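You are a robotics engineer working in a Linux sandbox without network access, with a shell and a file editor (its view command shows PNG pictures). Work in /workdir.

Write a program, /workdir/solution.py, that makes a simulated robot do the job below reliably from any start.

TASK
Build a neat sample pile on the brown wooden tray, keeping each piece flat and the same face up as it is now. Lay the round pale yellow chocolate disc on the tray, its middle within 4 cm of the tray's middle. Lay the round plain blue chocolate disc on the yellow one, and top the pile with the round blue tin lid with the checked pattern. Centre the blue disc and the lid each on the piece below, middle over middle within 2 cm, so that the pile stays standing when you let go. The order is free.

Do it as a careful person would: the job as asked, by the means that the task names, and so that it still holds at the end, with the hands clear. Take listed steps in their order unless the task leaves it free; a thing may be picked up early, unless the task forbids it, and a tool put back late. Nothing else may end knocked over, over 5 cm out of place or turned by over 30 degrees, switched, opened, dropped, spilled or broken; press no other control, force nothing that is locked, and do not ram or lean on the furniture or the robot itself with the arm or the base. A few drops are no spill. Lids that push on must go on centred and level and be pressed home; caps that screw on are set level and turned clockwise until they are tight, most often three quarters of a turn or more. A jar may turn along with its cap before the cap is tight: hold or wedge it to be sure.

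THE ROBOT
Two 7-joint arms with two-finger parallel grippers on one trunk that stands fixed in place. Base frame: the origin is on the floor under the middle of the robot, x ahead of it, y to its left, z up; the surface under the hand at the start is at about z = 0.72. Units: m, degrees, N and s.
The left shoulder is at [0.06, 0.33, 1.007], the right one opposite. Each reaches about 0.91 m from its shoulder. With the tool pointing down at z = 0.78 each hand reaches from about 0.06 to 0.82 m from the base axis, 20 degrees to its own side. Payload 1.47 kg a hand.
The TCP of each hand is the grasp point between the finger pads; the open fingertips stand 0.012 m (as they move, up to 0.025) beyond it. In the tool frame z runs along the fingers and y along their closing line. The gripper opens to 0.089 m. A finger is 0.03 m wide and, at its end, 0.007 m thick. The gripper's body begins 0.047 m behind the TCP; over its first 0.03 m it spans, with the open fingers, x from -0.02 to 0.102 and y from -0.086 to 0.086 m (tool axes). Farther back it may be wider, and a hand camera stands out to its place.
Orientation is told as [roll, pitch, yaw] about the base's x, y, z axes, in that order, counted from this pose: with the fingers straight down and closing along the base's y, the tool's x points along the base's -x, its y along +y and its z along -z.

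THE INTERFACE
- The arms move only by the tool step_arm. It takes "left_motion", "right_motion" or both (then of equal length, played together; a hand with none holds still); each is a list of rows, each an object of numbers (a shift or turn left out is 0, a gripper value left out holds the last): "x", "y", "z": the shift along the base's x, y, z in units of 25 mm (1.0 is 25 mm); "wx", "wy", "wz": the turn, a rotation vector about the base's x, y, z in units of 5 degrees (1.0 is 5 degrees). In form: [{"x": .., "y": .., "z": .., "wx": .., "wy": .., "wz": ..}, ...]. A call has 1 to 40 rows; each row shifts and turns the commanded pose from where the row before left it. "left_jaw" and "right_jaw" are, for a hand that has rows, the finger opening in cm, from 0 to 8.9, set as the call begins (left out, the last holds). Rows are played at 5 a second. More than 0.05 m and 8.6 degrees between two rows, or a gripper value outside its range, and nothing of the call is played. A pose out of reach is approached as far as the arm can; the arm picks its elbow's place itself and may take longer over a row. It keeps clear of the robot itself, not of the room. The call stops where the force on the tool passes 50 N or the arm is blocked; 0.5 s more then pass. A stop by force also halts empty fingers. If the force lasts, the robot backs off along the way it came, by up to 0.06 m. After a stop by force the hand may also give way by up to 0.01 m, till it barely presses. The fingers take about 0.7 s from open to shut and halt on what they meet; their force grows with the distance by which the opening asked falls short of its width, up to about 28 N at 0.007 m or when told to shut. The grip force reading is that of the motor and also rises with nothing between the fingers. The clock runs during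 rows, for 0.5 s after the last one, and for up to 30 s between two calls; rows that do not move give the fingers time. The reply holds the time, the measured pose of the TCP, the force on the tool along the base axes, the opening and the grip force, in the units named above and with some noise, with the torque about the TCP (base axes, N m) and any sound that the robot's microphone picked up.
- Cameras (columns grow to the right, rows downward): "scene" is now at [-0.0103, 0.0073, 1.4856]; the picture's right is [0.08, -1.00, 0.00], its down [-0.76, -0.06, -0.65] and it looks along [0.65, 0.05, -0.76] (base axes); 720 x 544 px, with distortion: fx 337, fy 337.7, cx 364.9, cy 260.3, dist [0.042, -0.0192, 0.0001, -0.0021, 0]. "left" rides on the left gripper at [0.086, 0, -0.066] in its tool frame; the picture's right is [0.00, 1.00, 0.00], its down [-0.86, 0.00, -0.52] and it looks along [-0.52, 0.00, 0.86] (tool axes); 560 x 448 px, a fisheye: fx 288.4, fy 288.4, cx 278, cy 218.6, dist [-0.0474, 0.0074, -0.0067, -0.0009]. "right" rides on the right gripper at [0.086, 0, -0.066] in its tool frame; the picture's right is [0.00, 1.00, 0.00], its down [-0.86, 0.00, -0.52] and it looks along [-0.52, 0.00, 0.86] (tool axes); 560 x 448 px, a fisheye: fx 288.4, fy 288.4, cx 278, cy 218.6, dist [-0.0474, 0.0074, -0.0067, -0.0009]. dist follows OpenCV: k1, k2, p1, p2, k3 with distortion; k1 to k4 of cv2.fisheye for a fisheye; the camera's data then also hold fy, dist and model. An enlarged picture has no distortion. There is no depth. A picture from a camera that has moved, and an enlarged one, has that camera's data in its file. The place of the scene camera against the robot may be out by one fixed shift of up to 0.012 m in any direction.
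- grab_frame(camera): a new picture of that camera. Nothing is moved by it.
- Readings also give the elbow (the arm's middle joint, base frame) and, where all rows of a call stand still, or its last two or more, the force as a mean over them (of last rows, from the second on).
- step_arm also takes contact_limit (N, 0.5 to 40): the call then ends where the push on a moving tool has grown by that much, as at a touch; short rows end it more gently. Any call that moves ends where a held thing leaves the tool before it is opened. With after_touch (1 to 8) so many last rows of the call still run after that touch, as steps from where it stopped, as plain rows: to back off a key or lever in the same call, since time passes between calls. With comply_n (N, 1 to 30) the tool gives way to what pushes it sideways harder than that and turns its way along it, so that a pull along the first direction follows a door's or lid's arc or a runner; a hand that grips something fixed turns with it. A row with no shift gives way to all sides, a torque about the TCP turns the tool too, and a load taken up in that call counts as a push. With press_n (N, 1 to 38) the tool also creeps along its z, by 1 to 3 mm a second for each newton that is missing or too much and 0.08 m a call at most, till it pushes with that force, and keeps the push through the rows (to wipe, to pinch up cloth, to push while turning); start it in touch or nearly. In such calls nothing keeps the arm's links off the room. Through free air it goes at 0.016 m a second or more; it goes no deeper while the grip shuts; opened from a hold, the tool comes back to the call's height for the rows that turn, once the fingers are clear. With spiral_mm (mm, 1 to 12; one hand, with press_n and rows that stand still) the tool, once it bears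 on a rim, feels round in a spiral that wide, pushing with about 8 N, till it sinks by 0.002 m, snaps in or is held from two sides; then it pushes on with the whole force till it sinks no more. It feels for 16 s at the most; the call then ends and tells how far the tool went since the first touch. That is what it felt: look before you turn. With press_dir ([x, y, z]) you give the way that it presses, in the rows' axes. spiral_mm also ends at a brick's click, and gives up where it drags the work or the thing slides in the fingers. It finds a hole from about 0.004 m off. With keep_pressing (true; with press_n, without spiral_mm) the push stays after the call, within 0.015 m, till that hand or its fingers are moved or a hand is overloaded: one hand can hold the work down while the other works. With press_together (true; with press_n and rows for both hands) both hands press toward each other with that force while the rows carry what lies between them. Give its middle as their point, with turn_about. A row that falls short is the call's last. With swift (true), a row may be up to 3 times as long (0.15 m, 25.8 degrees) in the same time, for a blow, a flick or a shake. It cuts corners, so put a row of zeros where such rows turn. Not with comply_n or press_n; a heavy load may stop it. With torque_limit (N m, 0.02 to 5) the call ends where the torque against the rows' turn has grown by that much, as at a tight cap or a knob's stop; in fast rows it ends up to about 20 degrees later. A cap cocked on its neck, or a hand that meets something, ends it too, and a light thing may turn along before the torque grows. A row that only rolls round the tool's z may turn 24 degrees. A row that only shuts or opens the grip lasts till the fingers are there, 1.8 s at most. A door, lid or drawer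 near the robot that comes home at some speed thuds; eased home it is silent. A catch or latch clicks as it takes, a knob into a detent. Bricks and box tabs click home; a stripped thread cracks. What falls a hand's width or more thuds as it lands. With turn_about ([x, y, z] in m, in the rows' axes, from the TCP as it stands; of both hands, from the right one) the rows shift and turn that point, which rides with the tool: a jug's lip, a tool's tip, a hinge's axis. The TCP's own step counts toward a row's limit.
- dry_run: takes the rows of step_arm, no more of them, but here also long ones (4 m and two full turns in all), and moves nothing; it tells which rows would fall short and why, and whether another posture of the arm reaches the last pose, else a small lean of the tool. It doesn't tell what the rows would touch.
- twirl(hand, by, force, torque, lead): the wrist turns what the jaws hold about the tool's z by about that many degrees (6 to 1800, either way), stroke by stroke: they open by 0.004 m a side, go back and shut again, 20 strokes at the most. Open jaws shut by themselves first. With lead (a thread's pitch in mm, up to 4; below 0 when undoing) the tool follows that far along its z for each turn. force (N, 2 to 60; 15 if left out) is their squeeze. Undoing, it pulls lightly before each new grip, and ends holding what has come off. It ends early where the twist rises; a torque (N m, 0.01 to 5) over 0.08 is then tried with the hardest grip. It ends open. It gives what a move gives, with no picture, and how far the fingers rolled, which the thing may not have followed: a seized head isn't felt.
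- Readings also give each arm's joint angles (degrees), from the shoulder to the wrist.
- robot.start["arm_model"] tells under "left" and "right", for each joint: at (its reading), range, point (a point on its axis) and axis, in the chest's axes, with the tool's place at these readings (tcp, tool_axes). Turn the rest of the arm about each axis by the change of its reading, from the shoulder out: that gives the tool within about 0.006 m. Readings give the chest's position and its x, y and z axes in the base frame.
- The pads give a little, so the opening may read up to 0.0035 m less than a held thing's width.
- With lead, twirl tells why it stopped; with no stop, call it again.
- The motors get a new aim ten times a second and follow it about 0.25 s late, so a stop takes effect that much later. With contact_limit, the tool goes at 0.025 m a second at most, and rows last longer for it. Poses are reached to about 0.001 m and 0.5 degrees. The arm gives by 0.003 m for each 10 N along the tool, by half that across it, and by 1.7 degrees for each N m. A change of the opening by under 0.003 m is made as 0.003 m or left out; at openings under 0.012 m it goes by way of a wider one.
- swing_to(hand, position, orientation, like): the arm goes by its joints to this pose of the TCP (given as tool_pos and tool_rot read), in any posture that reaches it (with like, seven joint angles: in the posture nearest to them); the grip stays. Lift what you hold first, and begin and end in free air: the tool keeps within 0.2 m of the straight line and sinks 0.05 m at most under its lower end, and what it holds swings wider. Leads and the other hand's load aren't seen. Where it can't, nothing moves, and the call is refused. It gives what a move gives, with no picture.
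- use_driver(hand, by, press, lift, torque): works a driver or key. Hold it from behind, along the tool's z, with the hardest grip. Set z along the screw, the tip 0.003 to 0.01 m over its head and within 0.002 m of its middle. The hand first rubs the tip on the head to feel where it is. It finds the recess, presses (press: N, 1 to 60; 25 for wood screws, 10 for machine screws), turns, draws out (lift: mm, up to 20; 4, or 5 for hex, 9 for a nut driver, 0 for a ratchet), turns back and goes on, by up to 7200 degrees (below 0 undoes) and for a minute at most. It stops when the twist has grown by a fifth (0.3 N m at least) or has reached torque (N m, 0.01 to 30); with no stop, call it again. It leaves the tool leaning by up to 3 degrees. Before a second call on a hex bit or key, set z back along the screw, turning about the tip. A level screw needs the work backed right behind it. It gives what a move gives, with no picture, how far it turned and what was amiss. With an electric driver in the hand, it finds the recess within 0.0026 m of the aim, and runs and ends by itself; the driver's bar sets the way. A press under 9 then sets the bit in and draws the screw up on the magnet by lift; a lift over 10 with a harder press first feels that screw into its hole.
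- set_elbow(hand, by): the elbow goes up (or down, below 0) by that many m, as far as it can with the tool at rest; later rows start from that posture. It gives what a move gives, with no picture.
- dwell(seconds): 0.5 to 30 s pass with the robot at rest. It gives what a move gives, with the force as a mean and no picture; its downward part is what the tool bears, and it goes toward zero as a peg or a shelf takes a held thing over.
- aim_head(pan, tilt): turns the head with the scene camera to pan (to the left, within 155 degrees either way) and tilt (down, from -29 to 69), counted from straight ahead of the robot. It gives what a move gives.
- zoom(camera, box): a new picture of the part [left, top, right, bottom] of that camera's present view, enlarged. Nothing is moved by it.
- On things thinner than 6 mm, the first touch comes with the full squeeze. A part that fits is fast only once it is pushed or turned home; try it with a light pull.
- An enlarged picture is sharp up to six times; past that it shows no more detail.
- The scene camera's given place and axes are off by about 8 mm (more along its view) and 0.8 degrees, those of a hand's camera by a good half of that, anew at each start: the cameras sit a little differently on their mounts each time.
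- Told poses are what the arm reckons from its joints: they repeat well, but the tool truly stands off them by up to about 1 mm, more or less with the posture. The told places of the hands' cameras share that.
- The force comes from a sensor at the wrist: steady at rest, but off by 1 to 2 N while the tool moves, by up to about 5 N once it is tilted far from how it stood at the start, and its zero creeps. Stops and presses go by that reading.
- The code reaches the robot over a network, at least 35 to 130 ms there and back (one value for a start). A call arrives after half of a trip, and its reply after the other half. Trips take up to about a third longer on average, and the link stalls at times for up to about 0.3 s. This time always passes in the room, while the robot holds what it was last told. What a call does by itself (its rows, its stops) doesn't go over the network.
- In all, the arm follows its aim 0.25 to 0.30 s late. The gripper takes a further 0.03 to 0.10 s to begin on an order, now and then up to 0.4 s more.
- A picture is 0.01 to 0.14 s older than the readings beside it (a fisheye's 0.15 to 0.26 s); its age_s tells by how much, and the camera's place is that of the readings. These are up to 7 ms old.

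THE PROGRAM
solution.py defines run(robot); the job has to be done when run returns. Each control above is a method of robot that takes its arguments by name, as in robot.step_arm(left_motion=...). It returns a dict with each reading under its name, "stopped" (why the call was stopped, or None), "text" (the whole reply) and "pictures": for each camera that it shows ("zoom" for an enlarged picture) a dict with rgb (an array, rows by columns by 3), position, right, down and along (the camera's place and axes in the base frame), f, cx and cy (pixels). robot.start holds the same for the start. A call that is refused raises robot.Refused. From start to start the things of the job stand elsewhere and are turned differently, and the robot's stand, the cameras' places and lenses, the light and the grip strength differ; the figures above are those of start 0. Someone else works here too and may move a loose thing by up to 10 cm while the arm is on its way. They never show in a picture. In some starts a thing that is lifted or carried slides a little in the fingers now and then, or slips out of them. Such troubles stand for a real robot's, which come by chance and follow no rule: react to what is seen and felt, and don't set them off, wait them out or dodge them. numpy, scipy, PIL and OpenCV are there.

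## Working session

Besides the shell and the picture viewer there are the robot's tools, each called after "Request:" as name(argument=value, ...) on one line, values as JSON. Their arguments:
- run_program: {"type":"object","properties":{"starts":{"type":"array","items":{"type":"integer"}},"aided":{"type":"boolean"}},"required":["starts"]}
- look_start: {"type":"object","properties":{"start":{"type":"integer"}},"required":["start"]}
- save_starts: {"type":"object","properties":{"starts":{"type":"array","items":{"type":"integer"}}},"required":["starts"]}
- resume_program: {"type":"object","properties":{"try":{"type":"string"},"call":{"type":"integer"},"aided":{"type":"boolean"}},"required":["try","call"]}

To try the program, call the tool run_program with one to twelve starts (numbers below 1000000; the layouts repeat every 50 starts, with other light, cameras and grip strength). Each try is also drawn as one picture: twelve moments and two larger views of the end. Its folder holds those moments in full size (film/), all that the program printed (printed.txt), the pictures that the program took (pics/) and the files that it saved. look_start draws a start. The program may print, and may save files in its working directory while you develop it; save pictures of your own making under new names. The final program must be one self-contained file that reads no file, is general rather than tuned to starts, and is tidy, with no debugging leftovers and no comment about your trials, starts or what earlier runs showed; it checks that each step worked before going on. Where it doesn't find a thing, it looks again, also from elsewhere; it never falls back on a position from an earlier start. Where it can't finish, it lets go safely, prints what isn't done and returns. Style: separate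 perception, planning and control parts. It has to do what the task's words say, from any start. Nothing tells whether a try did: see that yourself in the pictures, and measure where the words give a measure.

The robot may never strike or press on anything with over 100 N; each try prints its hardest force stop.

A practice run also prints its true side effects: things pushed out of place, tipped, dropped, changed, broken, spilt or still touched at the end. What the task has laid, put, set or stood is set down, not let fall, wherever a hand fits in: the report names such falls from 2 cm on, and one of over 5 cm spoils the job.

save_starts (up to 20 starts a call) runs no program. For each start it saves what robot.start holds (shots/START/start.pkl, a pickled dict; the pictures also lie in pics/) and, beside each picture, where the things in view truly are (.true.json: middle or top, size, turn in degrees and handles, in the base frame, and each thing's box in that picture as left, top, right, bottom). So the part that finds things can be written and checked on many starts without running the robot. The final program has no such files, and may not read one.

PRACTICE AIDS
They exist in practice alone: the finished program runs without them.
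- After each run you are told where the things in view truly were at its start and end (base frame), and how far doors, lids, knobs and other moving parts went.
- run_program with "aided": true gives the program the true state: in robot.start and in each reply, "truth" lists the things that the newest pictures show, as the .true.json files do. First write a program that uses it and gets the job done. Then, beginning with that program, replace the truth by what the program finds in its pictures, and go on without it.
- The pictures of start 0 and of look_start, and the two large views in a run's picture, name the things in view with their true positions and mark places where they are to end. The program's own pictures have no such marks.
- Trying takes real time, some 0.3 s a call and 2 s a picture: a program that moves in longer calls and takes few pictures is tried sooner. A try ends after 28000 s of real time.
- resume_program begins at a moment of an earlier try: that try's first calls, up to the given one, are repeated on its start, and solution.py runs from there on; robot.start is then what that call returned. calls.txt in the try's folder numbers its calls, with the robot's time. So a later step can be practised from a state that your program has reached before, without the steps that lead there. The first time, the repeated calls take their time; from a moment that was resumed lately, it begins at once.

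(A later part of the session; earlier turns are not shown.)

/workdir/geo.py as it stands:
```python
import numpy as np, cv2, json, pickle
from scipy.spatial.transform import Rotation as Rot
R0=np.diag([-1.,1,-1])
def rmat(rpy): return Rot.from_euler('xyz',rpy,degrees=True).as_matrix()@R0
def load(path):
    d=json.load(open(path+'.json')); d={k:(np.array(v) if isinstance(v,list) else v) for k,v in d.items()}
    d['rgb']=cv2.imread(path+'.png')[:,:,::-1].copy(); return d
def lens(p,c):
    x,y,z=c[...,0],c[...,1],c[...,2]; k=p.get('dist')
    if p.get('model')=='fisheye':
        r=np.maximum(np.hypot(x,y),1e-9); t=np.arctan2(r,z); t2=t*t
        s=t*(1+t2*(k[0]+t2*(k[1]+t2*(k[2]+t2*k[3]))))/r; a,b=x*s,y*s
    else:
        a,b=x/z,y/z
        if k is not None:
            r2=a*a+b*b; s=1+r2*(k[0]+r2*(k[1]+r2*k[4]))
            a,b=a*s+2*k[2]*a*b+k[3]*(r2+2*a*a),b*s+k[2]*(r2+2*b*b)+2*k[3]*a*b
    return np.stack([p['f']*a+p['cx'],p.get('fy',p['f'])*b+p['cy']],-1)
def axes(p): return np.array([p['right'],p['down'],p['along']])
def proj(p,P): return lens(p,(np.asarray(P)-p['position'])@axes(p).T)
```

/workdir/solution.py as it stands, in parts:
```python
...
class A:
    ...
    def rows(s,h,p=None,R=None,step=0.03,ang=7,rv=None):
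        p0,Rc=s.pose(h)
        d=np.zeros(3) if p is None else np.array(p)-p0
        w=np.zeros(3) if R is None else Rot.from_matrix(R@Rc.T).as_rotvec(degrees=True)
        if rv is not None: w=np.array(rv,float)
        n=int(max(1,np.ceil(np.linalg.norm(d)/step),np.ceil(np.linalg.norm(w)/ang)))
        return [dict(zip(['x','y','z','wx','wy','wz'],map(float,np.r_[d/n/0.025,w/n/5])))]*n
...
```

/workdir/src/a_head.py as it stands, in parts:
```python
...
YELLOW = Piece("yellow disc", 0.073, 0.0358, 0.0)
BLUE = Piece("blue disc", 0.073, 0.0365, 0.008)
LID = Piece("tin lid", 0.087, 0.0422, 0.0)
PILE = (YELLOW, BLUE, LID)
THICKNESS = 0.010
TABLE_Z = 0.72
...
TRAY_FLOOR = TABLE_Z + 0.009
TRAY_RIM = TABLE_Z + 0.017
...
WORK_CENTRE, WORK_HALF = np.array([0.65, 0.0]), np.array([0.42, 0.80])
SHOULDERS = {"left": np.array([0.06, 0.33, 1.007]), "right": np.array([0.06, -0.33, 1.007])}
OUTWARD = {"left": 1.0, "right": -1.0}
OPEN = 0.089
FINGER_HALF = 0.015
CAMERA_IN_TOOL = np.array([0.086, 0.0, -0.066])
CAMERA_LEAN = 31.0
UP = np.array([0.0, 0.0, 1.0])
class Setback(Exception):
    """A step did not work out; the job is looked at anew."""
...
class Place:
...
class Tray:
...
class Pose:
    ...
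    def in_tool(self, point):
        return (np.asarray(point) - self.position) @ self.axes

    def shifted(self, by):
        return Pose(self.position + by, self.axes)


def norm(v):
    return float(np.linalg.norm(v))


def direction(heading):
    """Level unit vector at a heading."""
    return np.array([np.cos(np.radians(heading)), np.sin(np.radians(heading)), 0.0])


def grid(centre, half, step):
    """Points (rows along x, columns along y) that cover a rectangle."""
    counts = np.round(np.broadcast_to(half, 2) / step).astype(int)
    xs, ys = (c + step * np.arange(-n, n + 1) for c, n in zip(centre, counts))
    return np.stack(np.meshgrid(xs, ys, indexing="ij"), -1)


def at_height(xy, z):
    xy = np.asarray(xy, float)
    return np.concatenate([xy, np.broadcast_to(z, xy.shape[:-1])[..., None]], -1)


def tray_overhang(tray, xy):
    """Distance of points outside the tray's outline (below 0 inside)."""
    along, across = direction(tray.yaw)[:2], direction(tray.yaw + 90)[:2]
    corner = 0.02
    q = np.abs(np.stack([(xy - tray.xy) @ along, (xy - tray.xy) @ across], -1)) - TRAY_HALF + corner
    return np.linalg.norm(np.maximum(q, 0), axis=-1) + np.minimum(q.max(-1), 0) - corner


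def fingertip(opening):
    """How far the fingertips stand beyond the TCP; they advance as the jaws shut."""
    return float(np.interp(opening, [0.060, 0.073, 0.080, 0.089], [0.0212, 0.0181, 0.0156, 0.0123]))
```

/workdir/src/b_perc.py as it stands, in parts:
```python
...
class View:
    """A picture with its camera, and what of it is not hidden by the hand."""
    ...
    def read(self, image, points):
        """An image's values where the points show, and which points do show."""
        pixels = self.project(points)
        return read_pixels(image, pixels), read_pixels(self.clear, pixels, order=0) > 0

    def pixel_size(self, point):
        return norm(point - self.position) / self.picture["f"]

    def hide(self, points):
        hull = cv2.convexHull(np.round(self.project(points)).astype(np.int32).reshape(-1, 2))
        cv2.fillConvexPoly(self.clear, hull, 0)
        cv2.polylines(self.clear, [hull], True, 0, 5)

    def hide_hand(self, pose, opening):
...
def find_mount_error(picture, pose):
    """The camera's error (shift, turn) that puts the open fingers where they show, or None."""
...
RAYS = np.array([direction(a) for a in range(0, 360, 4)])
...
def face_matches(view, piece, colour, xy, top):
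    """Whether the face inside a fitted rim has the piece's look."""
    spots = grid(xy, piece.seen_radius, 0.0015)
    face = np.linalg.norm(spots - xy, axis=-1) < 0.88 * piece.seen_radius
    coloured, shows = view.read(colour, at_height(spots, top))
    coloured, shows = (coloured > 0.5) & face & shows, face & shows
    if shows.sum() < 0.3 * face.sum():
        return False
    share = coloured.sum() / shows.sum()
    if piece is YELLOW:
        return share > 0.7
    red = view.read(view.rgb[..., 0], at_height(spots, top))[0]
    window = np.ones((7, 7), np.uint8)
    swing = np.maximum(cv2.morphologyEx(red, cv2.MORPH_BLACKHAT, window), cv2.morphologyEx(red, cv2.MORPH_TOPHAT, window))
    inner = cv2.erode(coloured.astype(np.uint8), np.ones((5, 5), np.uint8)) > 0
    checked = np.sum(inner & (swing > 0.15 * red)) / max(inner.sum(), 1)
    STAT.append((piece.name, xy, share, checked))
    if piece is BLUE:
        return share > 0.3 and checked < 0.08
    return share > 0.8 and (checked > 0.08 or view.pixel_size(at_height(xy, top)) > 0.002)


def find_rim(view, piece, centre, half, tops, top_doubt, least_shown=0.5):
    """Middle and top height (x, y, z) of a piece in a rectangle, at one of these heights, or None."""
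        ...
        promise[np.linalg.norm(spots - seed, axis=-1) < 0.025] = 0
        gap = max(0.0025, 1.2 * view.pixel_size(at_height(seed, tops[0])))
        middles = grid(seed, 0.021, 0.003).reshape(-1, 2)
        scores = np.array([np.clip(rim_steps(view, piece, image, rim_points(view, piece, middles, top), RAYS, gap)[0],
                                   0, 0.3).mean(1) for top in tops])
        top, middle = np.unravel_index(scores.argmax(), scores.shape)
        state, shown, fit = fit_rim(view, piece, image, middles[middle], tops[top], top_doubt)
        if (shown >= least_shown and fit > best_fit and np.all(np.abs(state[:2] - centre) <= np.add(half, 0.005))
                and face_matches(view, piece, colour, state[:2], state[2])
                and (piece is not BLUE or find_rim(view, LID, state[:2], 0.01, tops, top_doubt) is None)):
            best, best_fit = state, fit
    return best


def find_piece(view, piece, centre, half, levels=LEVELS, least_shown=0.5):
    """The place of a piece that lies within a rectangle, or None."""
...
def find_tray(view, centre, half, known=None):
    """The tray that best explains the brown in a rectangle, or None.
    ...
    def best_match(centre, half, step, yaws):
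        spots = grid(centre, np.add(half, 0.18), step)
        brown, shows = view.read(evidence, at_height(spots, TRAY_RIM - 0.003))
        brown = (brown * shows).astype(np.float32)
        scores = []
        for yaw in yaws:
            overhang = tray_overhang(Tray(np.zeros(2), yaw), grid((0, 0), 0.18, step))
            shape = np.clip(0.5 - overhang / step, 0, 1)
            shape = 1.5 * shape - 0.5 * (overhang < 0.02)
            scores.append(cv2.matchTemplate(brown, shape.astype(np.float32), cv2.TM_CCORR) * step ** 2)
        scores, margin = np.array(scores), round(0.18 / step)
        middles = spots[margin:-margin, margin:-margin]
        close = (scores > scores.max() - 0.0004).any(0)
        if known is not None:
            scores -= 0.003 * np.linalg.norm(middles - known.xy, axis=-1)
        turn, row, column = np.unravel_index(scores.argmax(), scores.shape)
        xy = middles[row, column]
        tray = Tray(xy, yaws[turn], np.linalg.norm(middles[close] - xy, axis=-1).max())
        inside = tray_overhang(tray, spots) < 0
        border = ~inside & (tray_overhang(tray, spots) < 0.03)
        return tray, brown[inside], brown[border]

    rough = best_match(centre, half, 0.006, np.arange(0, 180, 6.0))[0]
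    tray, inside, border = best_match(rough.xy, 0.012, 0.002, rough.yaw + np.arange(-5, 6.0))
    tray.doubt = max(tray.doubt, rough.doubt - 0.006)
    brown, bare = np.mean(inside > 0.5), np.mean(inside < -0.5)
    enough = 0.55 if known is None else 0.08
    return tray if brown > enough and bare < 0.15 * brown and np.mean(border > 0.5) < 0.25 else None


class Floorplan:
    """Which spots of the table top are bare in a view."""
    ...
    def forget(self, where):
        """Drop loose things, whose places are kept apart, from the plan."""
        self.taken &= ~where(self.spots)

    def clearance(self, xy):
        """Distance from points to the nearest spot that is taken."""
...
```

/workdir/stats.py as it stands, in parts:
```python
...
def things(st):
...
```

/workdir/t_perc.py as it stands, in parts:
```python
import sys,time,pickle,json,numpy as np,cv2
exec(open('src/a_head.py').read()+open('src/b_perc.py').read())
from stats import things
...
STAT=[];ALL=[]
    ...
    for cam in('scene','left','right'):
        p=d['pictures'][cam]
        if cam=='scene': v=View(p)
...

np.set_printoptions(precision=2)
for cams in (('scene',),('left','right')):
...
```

View /workdir/tmp/a.png

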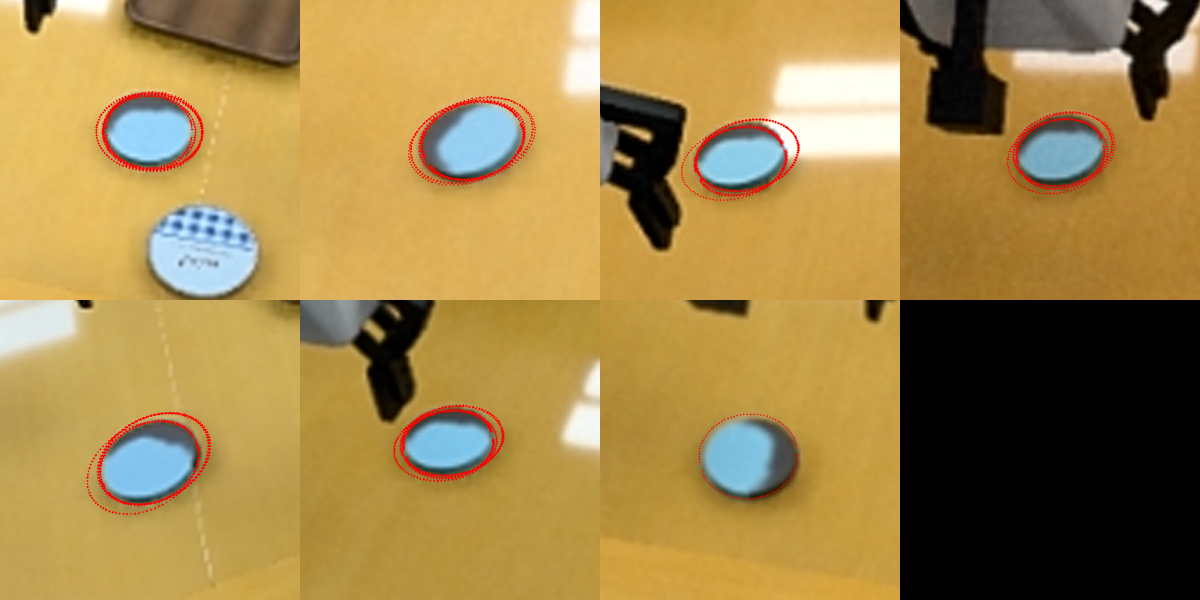

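```bash
cd /workdir; python3 - <<'E'
b=open('src/b_perc.py').read()
b=b.replace('''    STAT.append((piece.name, xy, share, checked))
    if piece is BLUE:
        return share > 0.3 and checked < 0.08
    return share > 0.8 and (checked > 0.08 or view.pixel_size(at_height(xy, top)) > 0.002)
''','''    if piece is LID:
        return share > 0.8 and checked > 0.08
    saturation = view.read(view.hsv[..., 1], at_height(spots, top))[0]
    return checked < 0.08 and np.sum(coloured & (saturation > 0.22)) > 0.25 * shows.sum()
''')
b=b.replace('''                and face_matches(view, piece, colour, state[:2], state[2])
                and (piece is not BLUE or find_rim(view, LID, state[:2], 0.01, tops, top_doubt) is None)):
''','''                and face_matches(view, piece, colour, state[:2], state[2])):
''')
b=b.replace('''        inside = tray_overhang(tray, spots) < 0
        border = ~inside & (tray_overhang(tray, spots) < 0.03)
        return tray, brown[inside], brown[border]
''','''        overhang = tray_overhang(tray, spots)
        return tray, brown[overhang < 0], brown[(overhang > 0.008) & (overhang < 0.035) & shows]
''')
b=b.replace('''    enough = 0.55 if known is None else 0.08
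    return tray if brown > enough and bare < 0.15 * brown and np.mean(border > 0.5) < 0.25 else None
''','''    if known is not None:
        return tray if brown > 0.08 and bare < 0.15 * brown else None
    return tray if brown > 0.5 and bare < 0.1 and np.sum(border < 0) > 0.55 * len(border) else None
''')
open('src/b_perc.py','w').write(b)
t=open('t_perc.py').read(); t=t[:t.index('np.set_printoptions(precision=2)')]; open('t_perc.py','w').write(t)
E
cat > src/c_plan.py <<'E'
# =============================================================================
# Planning
# =============================================================================

LEANS = range(0, 55, 5)
STRETCH = (0.23, 0.630, 0.642)   # shoulder to wrist: least, at ease, most
TIP_GAP = 0.0008                 # between shut fingertips and the underside of the piece
CARRY_Z = TRAY_RIM + 0.015       # of the underside of a carried piece
RING_RADIUS, RING_Z, RING_LEAN, PARK_HEADING = 0.45, 1.05, 10.0, 55.0


@dataclass
class Move:
    """One hand takes a piece to a spot; the piece is then on the pile, or on its way there."""
    side: str
    lean: float
    goal: Place
    onto_pile: bool


def attitude(heading, lean):
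    """Tool axes with the camera on the far side and the fingers leaning outward."""
    ahead, angle = direction(heading), np.radians(lean)
    x, z = np.cos(angle) * ahead + np.sin(angle) * UP, np.sin(angle) * ahead - np.cos(angle) * UP
    return np.column_stack([x, np.cross(z, x), z])


def bearing(side, xy):
    """Heading and level distance of a point from a shoulder."""
    dx, dy = xy[:2] - SHOULDERS[side][:2]
    return np.degrees(np.arctan2(dy, dx)), np.hypot(dx, dy)


def ring_pose(side, heading):
    """A pose on the arc, above everything on the table, along which an empty hand travels."""
    xy = (SHOULDERS[side] + RING_RADIUS * direction(heading))[:2]
    return Pose(at_height(xy, RING_Z), attitude(heading, RING_LEAN))


def lowest_corner(opening):
    """The fingertips' near corner in the tool frame; it is their lowest point when the hand leans."""
    return np.array([-FINGER_HALF, 0.0, fingertip(opening)])


def grip_pose(piece, place, heading, lean):
    """The pose in which the shut pads cover as much as they can of the rim at its widest."""
    behind = min(FINGER_HALF, 0.0012 / np.tan(np.radians(max(lean, 1))))
    axes = attitude(heading, lean)
    corner = at_height(place.xy, place.z + TIP_GAP) - behind * direction(heading)
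    return Pose(corner - axes @ lowest_corner(piece.width - 0.002), axes)


def look_pose(point, heading, lean, distance):
    """A pose from which the camera sees a point clear of the fingers, from as near upright as can be."""
    slant = np.radians(lean - CAMERA_LEAN + np.clip(CAMERA_LEAN - lean, 3, 15))
    axes = attitude(heading, lean)
    camera = point + distance * (np.cos(slant) * UP - np.sin(slant) * direction(heading))
    return Pose(camera - axes @ CAMERA_IN_TOOL, axes)


def stretch(side, pose):
    """Distance from the shoulder to the wrist joint."""
    reach = pose.point([0, 0, -0.247]) - SHOULDERS[side]
    along = reach @ pose.axes[:, 2]
    return np.hypot(along, norm(reach - along * pose.axes[:, 2]) - 0.076)


def strain(side, piece, place, lean, turn=0.0):
    """How hard it is for a hand to hold a piece at a place: 0 at ease, infinite out of reach."""
    heading, distance = bearing(side, place.xy)
    least, easy, most = STRETCH
    length = stretch(side, grip_pose(piece, place, heading + turn, lean))
    if not least <= length <= most or distance < 0.27 + 0.0035 * lean or heading * OUTWARD[side] < -62:
        return np.inf
    return 1000 * max(0.0, length - easy)


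def best_hand(piece, start, goal):
    """Cost, hand and lean of the easiest direct move; an upright hand grips best."""
    return min((lean + strain(side, piece, start, lean) + strain(side, piece, goal, lean)
                + 10 * bearing(side, start.xy)[1], side, lean) for side in SHOULDERS for lean in LEANS)


def pile_spot(tray):
    """Where the pile goes: the tray's middle, or a little short of it when that is at arm's length."""
    heading, distance = min((bearing(side, tray.xy) for side in SHOULDERS), key=lambda b: b[1])
    short = np.interp(distance, [0.79, 0.83, 0.865, 0.875], [0.0, 0.018, 0.022, 0.031])
    return Place(tray.xy - short * direction(heading)[:2], 1)


class World:
    """What is known of the things on the table."""

    def __init__(self):
        self.tray = None
        self.places = {}
        self.floorplan = None

    def others(self, piece):
        return [place for other, place in self.places.items() if other is not piece]

    def goal(self, piece):
        level = PILE.index(piece) + 1
        return pile_spot(self.tray) if piece is YELLOW else Place(self.places[PILE[level - 2]].xy, level)

    def miss(self, piece):
        """How far a piece lies from where the task wants it, as a share of what the task allows."""
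        place, level = self.places.get(piece), PILE.index(piece) + 1
        if place is None or place.level != level:
            return np.inf
        if piece is YELLOW:
            return norm(place.xy - self.tray.xy) / 0.04
        return norm(place.xy - self.places[PILE[level - 2]].xy) / 0.02

    def undone(self):
        """The pieces from the lowest one that is not yet well placed on up."""
        for index, piece in enumerate(PILE):
            if self.miss(piece) > (0.88 if piece is YELLOW else 0.5):
                return PILE[index:]
        return ()

    def in_the_way(self, piece):
        """The topmost later piece that lies on this one or on its goal, or None."""
        here, goal = self.places[piece], self.goal(piece)
        found = [other for other in PILE[PILE.index(piece) + 1:] if other in self.places
                 and (norm(self.places[other].xy - goal.xy) < 0.10 and self.places[other].level > 0
                      or norm(self.places[other].xy - here.xy) < 0.075 and self.places[other].level > here.level)]
        return max(found, key=lambda other: self.places[other].level, default=None)

    def room(self, piece, xy):
        """Distance from points to the nearest thing other than this piece."""
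        gaps = [self.floorplan.clearance(xy), tray_overhang(self.tray, xy)]
        gaps += [np.linalg.norm(xy - place.xy, axis=-1) - LID.width / 2 for place in self.others(piece)]
        return np.min(gaps, axis=0)

    def bare_spots(self, piece):
        """Places on the table with room for a piece and the fingers, and what each lacks of ample room."""
        spots = grid((0.56, 0.0), (0.18, 0.42), 0.03).reshape(-1, 2)
        room = self.room(piece, spots)
        return [(Place(xy), max(0.0, 0.13 - gap)) for xy, gap in zip(spots, room) if gap > 0.075]


def plan_move(world, piece):
    """The next move that brings a piece to the pile, directly or by way of the table."""
    start, goal = world.places[piece], world.goal(piece)
    cost, side, lean = best_hand(piece, start, goal)
    best = Move(side, lean, goal, True)
    for spot, lack in world.bare_spots(piece) if cost > 25 else ():
        first, side, lean = best_hand(piece, start, spot)
        total = 20 + 300 * lack + 10 * norm(spot.xy - start.xy) + first + best_hand(piece, spot, goal)[0]
        if total < cost:
            cost, best = total, Move(side, lean, spot, False)
    if not np.isfinite(cost):
        raise Setback(f"no hand can bring the {piece.name} to the pile")
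    return best


def plan_aside(world, piece):
    """A move that takes a piece to a bare spot of the table."""
    start, cost, best = world.places[piece], np.inf, None
    for spot, lack in world.bare_spots(piece):
        effort, side, lean = best_hand(piece, start, spot)
        effort += 300 * lack + 30 * norm(spot.xy - start.xy)
        if effort < cost:
            cost, best = effort, Move(side, lean, spot, False)
    if best is None:
        raise Setback(f"there is no room to lay the {piece.name} aside")
    return best


def run_up(piece, lean):
    """How far behind its grip pose a hand comes down so as to slide round a piece that barely fits."""
    if OPEN - piece.width > 0.008:
        return 0.0
    return 0.016 + min(FINGER_HALF, THICKNESS / np.tan(np.radians(max(lean, 1))))


def plan_heading(side, piece, place, lean, room, shunned=()):
    """The heading, near the arm's own, at which the fingers come down clear of other things."""
    straight = bearing(side, place.xy)[0]
    footprint = [(along, across * s) for s in (1, -1) for across in (0.047, 0.056)
                 for along in np.linspace(-0.02 - run_up(piece, lean), 0.02, 5)]

    def cost(turn):
        frame = np.array([direction(straight + turn)[:2], direction(straight + turn + 90)[:2]])
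        cramped = max(0.0, 0.012 - room(place.xy + footprint @ frame).min())
        failed = sum(abs(straight + turn - heading) < 15 for heading in shunned)
        return abs(turn) + 8000 * cramped + 60 * failed + 3 * strain(side, piece, place, lean, turn)

    turn = min(range(-60, 61, 10), key=cost)
    if not np.isfinite(cost(turn)):
        raise Setback(f"the {piece.name} is out of the {side} hand's reach")
    return straight + turn


def plan_route(world, side, start, end):
    """Points of a bow from start to end that keeps the hand away from what stands on the table."""
    along = np.linspace(0, 1, max(3, int(norm(end - start) / 0.03)))[:, None]
    across = (end - start)[::-1] * [1, -1]
    routes = [start + along * (end - start) + bow * 4 * along * (1 - along) * across
              for bow in (0, 0.1, -0.1, 0.2, -0.2, 0.3, -0.3)]

    def cost(route):
        reach = np.linalg.norm(route - SHOULDERS[side][:2], axis=1)
        beyond = max(reach.max() - reach[[0, -1]].max(), min(reach[[0, -1]].min(), 0.45) - reach.min())
        near = np.maximum(0, 0.18 - world.floorplan.clearance(route))
        return np.linalg.norm(np.diff(route, axis=0), axis=1).sum() + 100 * np.mean(near ** 2) + 20 * beyond

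    return min(routes, key=cost)


E
cat > src/d_ctrl.py <<'E'
# =============================================================================
# Control
# =============================================================================

FAST, CARRYING, GENTLE, FEELING = 0.04, 0.018, 0.005, 0.001   # shift in one row
TOOL_AT_ZERO = np.diag([-1.0, 1.0, -1.0])
ROW_KEYS = ("x", "y", "z", "wx", "wy", "wz")
REST = dict.fromkeys(ROW_KEYS, 0.0)


class Hand:
    """One arm with its gripper and camera."""

    def __init__(self, robot, side):
        self.robot, self.side = robot, side
        self.readings = robot.start
        self.mount_error = None
        self.parked = False
        self.load = None   # the piece between the fingers

    @property
    def pose(self):
        turn = Rotation.from_euler("xyz", self.readings[f"{self.side}_tool_rot"], degrees=True)
        return Pose(np.array(self.readings[f"{self.side}_tool_pos"], float), turn.as_matrix() @ TOOL_AT_ZERO)

    @property
    def opening(self):
        return self.readings[f"{self.side}_opening"]

    @property
    def tip_z(self):
        return self.pose.point(lowest_corner(self.opening))[2]

    def play(self, rows, **options):
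        """Play rows; gives the reason of a stop, or None."""
        self.parked = False
        for first in range(0, len(rows), 40):
            self.readings = self.robot.step_arm(**{f"{self.side}_motion": rows[first:first + 40]}, **options)
            if self.readings["stopped"]:
                return self.readings["stopped"]
        return None

    def rows_through(self, poses, pace, ease=True):
        """Rows from the present pose through these, starting and ending slowly."""
        steps, last = [], self.pose
        for pose in poses:
            turn = Rotation.from_matrix(pose.axes @ last.axes.T).as_rotvec(degrees=True)
            step = np.r_[(pose.position - last.position) / 0.025, turn / 5]
            count = int(np.ceil(max(norm(pose.position - last.position) / pace, norm(turn) / min(7, 250 * pace + 1), 1)))
            steps += [step / count] * count
            last = pose
        if ease:
            steps = [0.4 * steps[0], 0.6 * steps[0]] + steps[1:]
            steps = steps[:-1] + [0.6 * steps[-1], 0.3 * steps[-1], 0.1 * steps[-1], np.zeros(6)]
        return [dict(zip(ROW_KEYS, map(float, step))) for step in steps]

    def move(self, poses, pace, within=0.01):
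        """Go through poses in free air, and check the arrival and the load."""
        stopped = self.play(self.rows_through(poses, pace))
        self.check_load()
        if stopped:
            raise Setback(f"the {self.side} hand was stopped: {stopped}")
        if norm(self.pose.position - poses[-1].position) > within:
            raise Setback(f"the {self.side} hand fell short of its aim")

    def shift(self, by, pace, within=0.01):
        self.move([self.pose.shifted(by)], pace, within)

    def feel_down(self, pose):
        """Sink towards a pose; True if something was touched on the way."""
        return bool(self.play(self.rows_through([pose], FEELING, ease=False), contact_limit=2.5))

    def set_jaw(self, opening):
        self.play([REST] * 4, **{f"{self.side}_jaw": round(100 * opening, 1)})

    def holds(self, piece):
        return piece.width - 0.0065 < self.opening < piece.width + 0.002

    def grip(self, piece):
        self.set_jaw(piece.width - 0.011)
        self.load = piece if self.holds(piece) else None
        return self.load is not None

    def release(self):
        self.load = None
        self.set_jaw(OPEN)

    def check_load(self):
        if self.load is not None and self.readings["stopped"]:
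            self.play([REST] * 3)
        if self.load is not None and not self.holds(self.load):
            piece, self.load = self.load, None
            raise Setback(f"the {piece.name} slipped out of the {self.side} hand")

    def travel(self, pose):
        """Take the empty hand to a pose: directly if that is near, else up and over."""
        if norm(pose.position[:2] - self.pose.position[:2]) < 0.16 and self.pose.position[2] < RING_Z - 0.05:
            return self.move([pose], FAST / 2, within=0.05)
        start, end = (bearing(self.side, p.position)[0] for p in (self.pose, pose))
        arc = [ring_pose(self.side, heading) for heading in np.linspace(start, end, 2 + int(abs(end - start) / 14))]
        rise = self.pose.shifted(max(0.0, TABLE_Z + 0.14 - self.tip_z) * UP)
        above = pose.shifted(max(0.0, TABLE_Z + 0.16 - pose.position[2]) * UP)
        self.move([rise] + arc + [above, pose], FAST, within=0.05)

    def park(self):
        if not self.parked:
            self.travel(ring_pose(self.side, OUTWARD[self.side] * PARK_HEADING))
            self.parked = True

    def make_ready(self):
        """From the starting pose: rise, turn the camera to the far side, and park."""
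        self.shift(max(0.0, RING_Z + 0.03 - self.pose.position[2]) * UP, FAST, within=0.03)
        pose = ring_pose(self.side, OUTWARD[self.side] * PARK_HEADING)
        angles = Rotation.from_matrix(pose.axes @ TOOL_AT_ZERO).as_euler("xyz", degrees=True)
        self.readings = self.robot.swing_to(hand=self.side, position=pose.position.tolist(), orientation=angles.tolist(),
                                            like=[-PARK_HEADING, -15.0, 0.0, 125.0, 0.0, 60.0, 0.0])
        self.parked = True

    def look(self):
        """A view from the hand's camera; an open hand also serves to calibrate it, once."""
        picture = self.robot.grab_frame(camera=self.side)["pictures"][self.side]
        if self.mount_error is None and self.load is None and self.opening > OPEN - 0.0005:
            self.mount_error = find_mount_error(picture, self.pose)
        view = View(picture) if self.mount_error is None else View(picture, self.mount_error)
        view.hide_hand(self.pose, self.opening)
        return view


class Job:
    """Looks, plans one move, makes it, checks it, and so on until the pile stands."""

    def __init__(self, robot):
        self.robot = robot
        self.hands = {side: Hand(robot, side) for side in SHOULDERS}
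        self.world = World()

    def hand(self, side):
        """One hand to work with; the other is taken out of its way."""
        for other in self.hands.values():
            if other.side != side:
                other.park()
        return self.hands[side]

    # ---- Looking ------------------------------------------------------------

    def overviews(self):
        """Views of the whole table: from the head at several angles, then from the hands."""
        for pan, tilt in ((0, 52), (-22, 55), (22, 55)):
            self.robot.aim_head(pan=pan, tilt=tilt)
            yield View(self.robot.grab_frame(camera="scene")["pictures"]["scene"])
        for side in self.hands:
            hand = self.hand(side)
            for heading in (0, -35):
                pose = ring_pose(side, OUTWARD[side] * heading)
                hand.travel(Pose(pose.position, attitude(OUTWARD[side] * heading, 40)))
                yield hand.look()

    def survey(self):
        """Find everything anew.  A piece that lay under another and doesn't show is taken to lie there still."""
        for hand in self.hands.values():
            hand.park()
        world, tray, seen, floorplan = self.world, None, {}, None
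        for view in self.overviews():
            floorplan = floorplan or Floorplan(view, WORK_CENTRE, WORK_HALF)
            tray = tray or find_tray(view, WORK_CENTRE, WORK_HALF)
            for piece in PILE:
                place = seen.get(piece) or find_piece(view, piece, WORK_CENTRE, WORK_HALF, (0,))
                if place is not None:
                    seen[piece] = place
            on_tray = [p for p in seen if tray and tray_overhang(tray, seen[p].xy) < 0.03]
            covered = [p for p in world.places if p not in seen and on_tray and world.places[p].level > 0]
            if tray and len(seen) + len(covered) == len(PILE):
                break
        else:
            missing = ["tray"] * (tray is None) + [p.name for p in PILE if p not in seen and p not in covered]
            raise Setback("not found: " + ", ".join(missing))

        floorplan.forget(lambda xy: tray_overhang(tray, xy) < 0.025)
        for place in seen.values():
            floorplan.forget(lambda xy: np.linalg.norm(xy - place.xy, axis=-1) < 0.065)
        world.floorplan = floorplan
        world.places = {p: seen.get(p) or world.places[p] for p in PILE}
        self.inspect_tray(tray.xy)

    def inspect_tray(self, near):
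        """Measure the tray, and the pieces that show on it, with a hand's camera."""
        world = self.world
        side = min(SHOULDERS, key=lambda s: bearing(s, near)[1])
        hand, heading = self.hand(side), bearing(side, near)[0]
        for lean, distance in ((30, 0.27), (40, 0.33), (20, 0.24)):
            hand.travel(look_pose(at_height(near, TRAY_FLOOR), heading, lean, distance))
            view = hand.look()
            tray = find_tray(view, near, 0.13)
            if tray is not None and tray.doubt < 0.012:
                break
        else:
            raise Setback("the tray does not show from close by")
        before, world.tray = world.tray, tray
        for piece in PILE:
            place = find_piece(view, piece, tray.xy, 0.16)
            if place is not None:
                world.places[piece] = place
            elif before is not None and world.places[piece].level > 0:
                world.places[piece] = carried_along(world.places[piece], before, tray)

    def locate(self, hand, piece, lean):
        """Find a piece from close above, and follow it there if it has moved."""
        place = self.world.places[piece]
        heading = bearing(hand.side, place.xy)[0]
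        for distance in (0.19, 0.28):
            hand.travel(look_pose(at_height(place.xy, place.z + THICKNESS), heading, lean, distance))
            view = hand.look()
            found = find_piece(view, piece, place.xy, 0.16)
            if found is not None:
                self.world.places[piece] = found
                return view
        raise Setback(f"the {piece.name} is not where it was seen")

    # ---- Taking a piece -----------------------------------------------------

    def finger_room(self, view, piece, place):
        """Room round a piece: a function that gives the distance from points to other things."""
        floorplan = Floorplan(view, place.xy, 0.12)
        floorplan.forget(lambda xy: np.linalg.norm(xy - place.xy, axis=-1) < piece.width / 2 + 0.008)
        floorplan.forget(lambda xy: tray_overhang(self.world.tray, xy) < (-0.010 if place.level < 2 else 0.01))
        if place.level == 1:
            floorplan.taken |= np.abs(tray_overhang(self.world.tray, floorplan.spots) + 0.005) < 0.005
        for other in self.world.others(piece):
            if other.level >= place.level:
                floorplan.taken |= np.linalg.norm(floorplan.spots - other.xy, axis=-1) < YELLOW.width / 2
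        return floorplan.clearance

    def take(self, hand, piece, lean, view):
        """Grip a piece and lift it.  Gives the heading and where its underside's middle is in the tool."""
        shunned = []
        for _ in range(4):
            place = self.world.places[piece]
            heading = plan_heading(hand.side, piece, place, lean, self.finger_room(view, piece, place), shunned)
            hand.travel(look_pose(at_height(place.xy, place.z + THICKNESS), heading, lean, 0.155))
            view = hand.look()
            found = find_piece(view, piece, place.xy, 0.14)
            if found is None:
                raise Setback(f"the {piece.name} went out of sight")
            self.world.places[piece] = found
            if norm(found.xy - place.xy) > 0.012:
                continue
            if self.straddle(hand, piece, heading, lean) and hand.grip(piece):
                place = self.world.places[piece]
                held = hand.pose.in_tool(at_height(place.xy, hand.tip_z - TIP_GAP)) * [1, 0, 1]
                hand.shift((max(CARRY_Z, place.z + 0.012) - place.z) * UP, GENTLE)
                return heading, held
            shunned.append(heading)
            hand.release()
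            hand.shift(0.03 * UP, CARRYING)
        raise Setback(f"the {piece.name} could not be gripped")

    def straddle(self, hand, piece, heading, lean):
        """Bring the fingers down on both sides of a piece, ready to shut.  False if they land on something."""
        place = self.world.places[piece]
        opening = min(OPEN, piece.width + 0.010)
        grip = grip_pose(piece, place, heading, lean)
        rise = grip.point(lowest_corner(opening))[2] - place.z   # of the open tips, in the grip pose
        floor = grip.shifted(-rise * UP - run_up(piece, lean) * direction(heading))
        hand.move([floor.shifted(0.03 * UP), floor.shifted(0.015 * UP)], 2 * GENTLE)
        if opening < OPEN:
            hand.set_jaw(opening)
        touched = hand.feel_down(floor.shifted(-0.004 * UP))
        surface = hand.tip_z if touched else place.z + 0.001
        if surface > place.z + 0.005:
            return False
        lift = (surface - place.z) * UP
        hand.move([floor.shifted(lift + rise * UP), grip.shifted(lift)], 0.003)

        for _ in range(3):
            found = find_piece(hand.look(), piece, place.xy, 0.04, (place.level,), least_shown=0.3)
            if found is None:
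                return False
            self.world.places[piece] = place = found
            off = grip_pose(piece, place, heading, lean).shifted(lift).position - hand.pose.position
            ahead, aside = off @ direction(heading), off @ direction(heading + 90)
            if abs(aside) > 0.007:
                return False
            if abs(ahead) < 0.0015 + 0.004 * (lean == 0) and abs(off[2]) < 0.0008:
                return True
            hand.shift(ahead * direction(heading) + off[2] * UP, 0.002)
        return abs(ahead) < 0.004

    # ---- Setting it down ----------------------------------------------------

    def carry(self, hand, held, lean, heading, xy, end_heading, z):
        """Carry the piece, level, to a point."""
        start = hand.pose.point(held)
        route = plan_route(self.world, hand.side, start[:2], xy)
        turns = np.linspace(heading - bearing(hand.side, start)[0], end_heading - bearing(hand.side, xy)[0], len(route))
        heights = np.linspace(start[2], z, len(route))
        poses = []
        for point, turn, height in list(zip(route, turns, heights))[1:]:
            axes = attitude(bearing(hand.side, point)[0] + turn, lean)
            poses.append(Pose(at_height(point, height) - axes @ held, axes))
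        hand.move(poses, CARRYING)

    def measure_held(self, hand, view, piece, held):
        """Where the piece now sits in the fingers; its picture is then left out of the view."""
        middle = hand.pose.point(held)
        rim = find_rim(view, piece, middle[:2], 0.02, [middle[2] + THICKNESS], 0.003, least_shown=0.3)
        if rim is not None:
            held = hand.pose.in_tool(rim - THICKNESS * UP) * [1, 0, 1]
        outline = hand.pose.point(held) + (piece.width / 2 + 0.001) * RAYS
        view.hide(np.r_[outline, outline + THICKNESS * UP])
        return held

    def sight_goal(self, view, piece):
        """Update the tray or the piece below from a view.  False if it doesn't show."""
        world = self.world
        if piece is YELLOW:
            tray = find_tray(view, world.tray.xy, 0.12, known=world.tray)
            if tray is not None and norm(tray.xy - world.tray.xy) > 0.008:
                world.tray = tray
            return tray is not None
        below = PILE[PILE.index(piece) - 1]
        place = find_piece(view, below, world.places[below].xy, 0.14, least_shown=0.4)
        if place is None:
            return False
        moved = norm(place.xy - world.places[below].xy) > 0.012 or place.level != world.places[below].level
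        world.places[below] = place
        if moved:
            raise Setback(f"the {below.name} has moved")
        return True

    def deliver(self, hand, piece, move, heading, held):
        """Carry a held piece to its goal, with a last look from just short of it, and set it down."""
        side, lean, goal = hand.side, move.lean, move.goal
        z = max(CARRY_Z, goal.z + 0.014)
        for short in (0.085, 0.065, 0.11, 0.085) if move.onto_pile else ():
            towards = bearing(side, goal.xy)[0]
            self.carry(hand, held, lean, heading, goal.xy - short * direction(towards)[:2], towards, z)
            heading, view = towards, hand.look()
            held = self.measure_held(hand, view, piece, held)
            if self.sight_goal(view, piece):
                before, goal = goal, self.world.goal(piece)
                if not np.isfinite(strain(side, piece, goal, lean)):
                    raise Setback(f"the pile is out of the {side} hand's reach")
                if norm(goal.xy - before.xy) < 0.012:
                    break
        else:
            if move.onto_pile:
                raise Setback(f"the goal of the {piece.name} does not show")
        self.carry(hand, held, lean, heading, goal.xy, bearing(side, goal.xy)[0], z)
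        held = self.measure_held(hand, hand.look(), piece, held)
        self.set_down(hand, piece, held, goal)

    def set_down(self, hand, piece, held, goal):
        """Lower the piece until it rests, let go, and lift the hand off."""
        resting = hand.pose.shifted(at_height(goal.xy, goal.z) - hand.pose.point(held))
        hand.move([resting.shifted(0.008 * UP)], GENTLE)
        if not hand.feel_down(resting.shifted(-0.007 * UP)):
            hand.shift(0.02 * UP, GENTLE)
            raise Setback(f"the {piece.name} found nothing to rest on")
        hand.release()
        self.world.places[piece] = Place(goal.xy, goal.level)
        hand.move([hand.pose.shifted(0.012 * UP)], 0.003)
        hand.shift(0.02 * UP, CARRYING)

    def put_away(self, hand):
        """After a setback: set down what a hand still holds on bare table, and lift the hand clear."""
        piece = hand.load
        if piece is not None:
            axes = hand.pose.axes
            heading, lean = np.degrees([np.arctan2(axes[1, 0], axes[0, 0]), np.arcsin(axes[2, 0])])
            upright = grip_pose(piece, Place(np.zeros(2)), heading, lean)
            held = upright.in_tool([0, 0, TABLE_Z])
            here = hand.pose.point(held)
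            hand.shift(max(0.0, CARRY_Z - here[2]) * UP, GENTLE)
            spots = [(norm(spot.xy - here[:2]) + 5 * lack + strain(hand.side, piece, spot, lean), spot)
                     for spot, lack in self.world.bare_spots(piece)]
            cost, spot = min(spots, key=lambda s: s[0], default=(np.inf, None))
            if np.isfinite(cost):
                self.carry(hand, held, lean, heading, spot.xy, bearing(hand.side, spot.xy)[0], max(CARRY_Z, here[2]))
                self.set_down(hand, piece, held, spot)

    def let_go(self, hand):
        """Open a hand without letting anything fall, and lift it clear."""
        if hand.load is not None:
            hand.feel_down(hand.pose.shifted((TABLE_Z - 0.005 - hand.tip_z) * UP))
        if hand.load is not None or hand.opening < OPEN - 0.001:
            hand.release()
        if hand.tip_z < TABLE_Z + 0.06:
            hand.play(hand.rows_through([hand.pose.shifted(0.05 * UP)], GENTLE))

    # ---- The job ------------------------------------------------------------

    def next_move(self):
        piece = self.world.undone()[0]
        blocker = self.world.in_the_way(piece)
        return (blocker, plan_aside(self.world, blocker)) if blocker else (piece, plan_move(self.world, piece))

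    def make_move(self):
        piece, move = self.next_move()
        hand = self.hand(move.side)
        view = self.locate(hand, piece, move.lean)
        if not self.world.undone():
            return
        still, move = self.next_move()
        if still is not piece or move.side != hand.side:
            return
        heading, held = self.take(hand, piece, move.lean, view)
        self.deliver(hand, piece, move, heading, held)
        self.locate(hand, piece, move.lean)
        if move.onto_pile:
            self.inspect_tray(self.world.tray.xy)

    def recover(self):
        for hand in self.hands.values():
            try:
                self.put_away(hand)
            except Setback as setback:
                print("setback:", setback)
            self.let_go(hand)

    def run(self):
        for hand in self.hands.values():
            hand.make_ready()
        surveyed, setbacks = False, 0
        for _ in range(30):
            try:
                if not surveyed:
                    self.survey()
                    surveyed = True
                if not self.world.undone():
                    break
                self.make_move()
            except (Setback, self.robot.Refused) as setback:
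                print("setback:", setback)
                self.recover()
                surveyed, setbacks = False, setbacks + 1
                if setbacks == 10:
                    break
        for hand in self.hands.values():
            hand.park()
        undone = self.world.undone() if surveyed else PILE
        print("not done: " + ", ".join(p.name for p in undone) if undone else "the pile stands on the tray")


def carried_along(place, before, after):
    """Where a place on the tray has gone with the tray."""
    if norm(after.xy - before.xy) < 0.008:
        return place
    turn = np.radians((after.yaw - before.yaw + 90) % 180 - 90)
    spin = np.array([[np.cos(turn), -np.sin(turn)], [np.sin(turn), np.cos(turn)]])
    return Place(after.xy + spin @ (place.xy - before.xy), place.level)


def run(robot):
    Job(robot).run()
E
cat > src/z_dev.py <<'E'


# ---- development wrapper ----
import pickle, time, traceback
_run = run
class _Spy:
    def __init__(s, r): s.r=r; s.start=r.start; s.Refused=r.Refused; s.n=0; s.last=r.start; s.tr=None; s.log=[]
    def __getattr__(s, name):
        f=getattr(s.r,name)
        def g(**k):
            s.n+=1; L=f(**k)
            if 't' in L: s.last=L
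            if name in('step_arm','swing_to'):
                h=k.get('hand') or ('left' if 'left_motion' in k else 'right')
                st=' '.join(x.name for x in traceback.extract_stack()[-5:-1] if x.name not in('play','move','shift','run','_run'))
                print(f"{s.n} t{L['t']} {h[0]} [{st}] {L[h+'_tool_pos']} {L[h+'_tool_rot']} F{L[h+'_contact_force']} op {L[h+'_opening']} {L[h+'_finger_force']} j{[int(v) for v in L[h+'_joint angles']]}", (L['stopped'] or '')[:110], *[l[:160] for l in L['text'].split('\n') if not l.startswith(('t:','left_','right_','chest','head','stopped')) and 'joints allow' not in l and l.strip()])
            if name=='grab_frame':
                s.tr=L.get('truth')
                tr=[(t['name'][:3],t.get('centre',t.get('top')),t.get('tilt')) for t in s.tr or [] if t['name'][:3] in('cho','tin') or t['name'][:3]=='wal' and 'top' in t]
                print(s.n,'PIC',k['camera'],*tr)
                s.log.append((s.n,k['camera'],{a:b for a,b in s.last.items() if a not in('pictures','text','arm_model','truth')},s.tr))
            return L
        return g
def _wrap(name,fmt):
    f=globals()[name]
    def g(*a,**k):
        r=f(*a,**k); print('   ',name,fmt(a,r)); return r
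    globals()[name]=g
np.set_printoptions(suppress=True,precision=4,linewidth=200)
_wrap('find_rim',lambda a,r:(a[1].name,r))
_wrap('find_tray',lambda a,r:r)
_wrap('find_mount_error',lambda a,r:r)
_wrap('plan_move',lambda a,r:(a[1].name,r))
_wrap('plan_aside',lambda a,r:(a[1].name,r))
_wrap('plan_heading',lambda a,r:(round(r-bearing(a[0],a[2].xy)[0])))
def run(robot):
    spy=_Spy(robot)
    try: _run(spy)
    finally: pickle.dump(spy.log,open('log.pkl','wb'))
E
cat > build.sh <<'E'
#!/bin/bash
cd /workdir; cat src/a_head.py src/b_perc.py src/c_plan.py src/d_ctrl.py > solution.py
[ "$1" = dev ] && cat src/z_dev.py >> solution.py
python3 -c "import ast;ast.parse(open('solution.py').read())" && wc -l solution.py
E
chmod +x build.sh; ./build.sh dev; python3 t_perc.py | awk '{print}' | cut -c1-130 | sed -n '1,30p' | cut -c1-42 | paste - - -
cat > t_plan.py <<'E'
import pickle,time,numpy as np
exec(''.join(open(f'src/{n}.py').read() for n in('a_head','b_perc','c_plan')))
from stats import things
for st in range(30):
    T=things(st); w=World(); w.tray=Tray(np.array(T['tray']),T['tray_yaw']+90); w.places={YELLOW:Place(np.array(T['yellow'])),BLUE:Place(np.array(T['blue'])),LID:Place(np.array(T['lid']))}
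    d=pickle.load(open(f'shots/{st}/start.pkl','rb')); w.floorplan=Floorplan(View(d['pictures']['scene']),WORK_CENTRE,WORK_HALF)
    w.floorplan.forget(lambda xy:(np.abs(xy[...,1]-T['lid'][1]-0.1)<0.3)&(xy[...,0]>T['lid'][0]-0.07))
    out=[];t0=time.time()
    while w.undone() and len(out)<8:
        p=w.undone()[0]
        try: m=plan_move(w,p)
        except Setback as e: out.append(str(e)); break
        out.append(f"{p.name[0]}:{m.side[0]}{m.lean}{'' if m.onto_pile else str(m.goal.xy.round(2))}"); w.places[p]=m.goal
    print(st,'r=%.3f'%min(bearing(s,w.tray.xy)[1] for s in SHOULDERS),out,'%.1fs'%(time.time()-t0))
E
python3 t_plan.py
```

```text
1189 solution.py
 0 | y  19 b  22 l  16 T     31/1/4 | y   	 1 | y  22 b   - l  16 T     17/0/2 | y   	 2 | y  12 b   - l  14 T    13/-1/4 | y   
 3 | y  25 b  26 l  23 T     38/0/8 | y   	 4 | y   2 b  11 l   3 T     5/-1/2 | y   	 5 | y   9 b   7 l   6 T      9/0/2 | y   
 6 | y  11 b  13 l  11 T     14/0/4 | y   	 7 | y  17 b  19 l  13 T    19/-1/6 | y   	 8 | y   7 b  11 l   6 T      8/1/4 | y   
 9 | y  15 b   6 l  10 T     15/0/4 | y   	10 | y   - b   6 l   6 T      8/0/2 | y   	11 | y   9 b  17 l   5 T    13/-1/2 | y   
12 | y  19 b  24 l  17 T     37/1/6 | y   	13 | y  22 b  17 l  18 T     20/1/2 | y   	14 | y   2 b   3 l   1 T      0/0/2 | y   
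15 | y  12 b  14 l  12 T     16/0/2 | y   	16 | y  18 b  27 l  21 T     29/0/4 | y   	17 | y  29 b  30 l  24 T     38/1/4 | y   
18 | y   4 b   6 l   8 T     13/0/2 | y   	19 | y   4 b   7 l   6 T     13/1/2 | y   	20 | y  15 b  16 l  12 T     16/0/2 | y   
21 | y  25 b  31 l  23 T     27/0/2 | y   	22 | y  11 b  15 l   9 T     10/0/2 | y   	23 | y   9 b   - l  10 T      4/0/4 | y   
24 | y  18 b   3 l   7 T    23/-1/2 | y   	25 | y  10 b  15 l   9 T     11/0/2 | y   	26 | y  13 b  22 l  14 T     16/1/4 | y   
27 | y  12 b  21 l   9 T     16/0/2 | y   	28 | y  11 b   6 l  10 T      7/0/4 | y   	29 | y  12 b  18 l  10 T     13/0/2 | y   
0 r=0.824 ['y:r30', 'b:r30', 't:r0[ 0.41 -0.12]', 't:r30'] 5.4s
1 r=0.762 ['y:r0[0.56 0.15]', 'y:r15', 'b:l40', 't:r15'] 1.1s
2 r=0.791 ['y:l25', 'b:l25', 't:l25'] 1.9s
3 r=0.775 ['y:l20', 'b:l20', 't:l20'] 1.2s
4 r=0.780 ['y:l20', 'b:l20', 't:l20'] 1.2s
5 r=0.828 ['y:l30', 'b:l0[0.56 0.36]', 'b:l30', 't:l30'] 2.8s
6 r=0.857 ['y:l40', 'b:l40', 't:l40'] 1.8s
7 r=0.764 ['y:l15', 'b:l15', 't:l15'] 0.0s
8 r=0.780 ['y:l20', 'b:l20', 't:l20'] 1.5s
9 r=0.727 ['y:r5', 'b:l15', 't:r5'] 0.0s
10 r=0.727 ['y:r5', 'b:r5', 't:r5'] 0.0s
11 r=0.750 ['y:r15', 'b:l20', 't:r15'] 0.7s
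12 r=0.676 ['y:l0', 'b:l0', 't:l0'] 0.0s
13 r=0.782 ['y:l20', 'b:l20', 't:l20'] 1.9s
14 r=0.763 ['y:r15', 'b:r15', 't:r15'] 0.0s
15 r=0.707 ['y:l0', 'b:l0', 't:l0'] 0.0s
16 r=0.845 ['y:l35', 'b:l35', 't:l35'] 2.2s
17 r=0.856 ['y:r40', 'b:l10[0.68 0.12]', 'b:r40', 't:r40'] 3.2s
18 r=0.797 ['y:l25', 'b:l25', 't:l25'] 2.5s
19 r=0.696 ['y:r0', 'b:r0', 't:r0'] 0.0s
20 r=0.766 ['y:l15', 'b:l15', 't:l15'] 0.4s
21 r=0.826 ['y:l30', 'b:l30', 't:l30'] 1.7s
22 r=0.724 ['y:r5', 'b:r20', 't:r5'] 0.8s
23 r=0.828 ['y:r30', 'b:l0[0.62 0.18]', 'b:r30', 't:r30'] 2.4s
24 r=0.742 ['y:l10', 'b:l10', 't:l10'] 0.0s
25 r=0.847 ['y:l35', 'b:l35', 't:l35'] 1.9s
26 r=0.699 ['y:l0', 'b:l0', 't:l0'] 0.0s
27 r=0.662 ['y:r0', 'b:l0', 't:l0'] 0.0s
28 r=0.785 ['y:l25', 'b:l25', 't:r25'] 3.3s
29 r=0.740 ['y:l10', 'b:l10', 't:l10'] 0.0s
```

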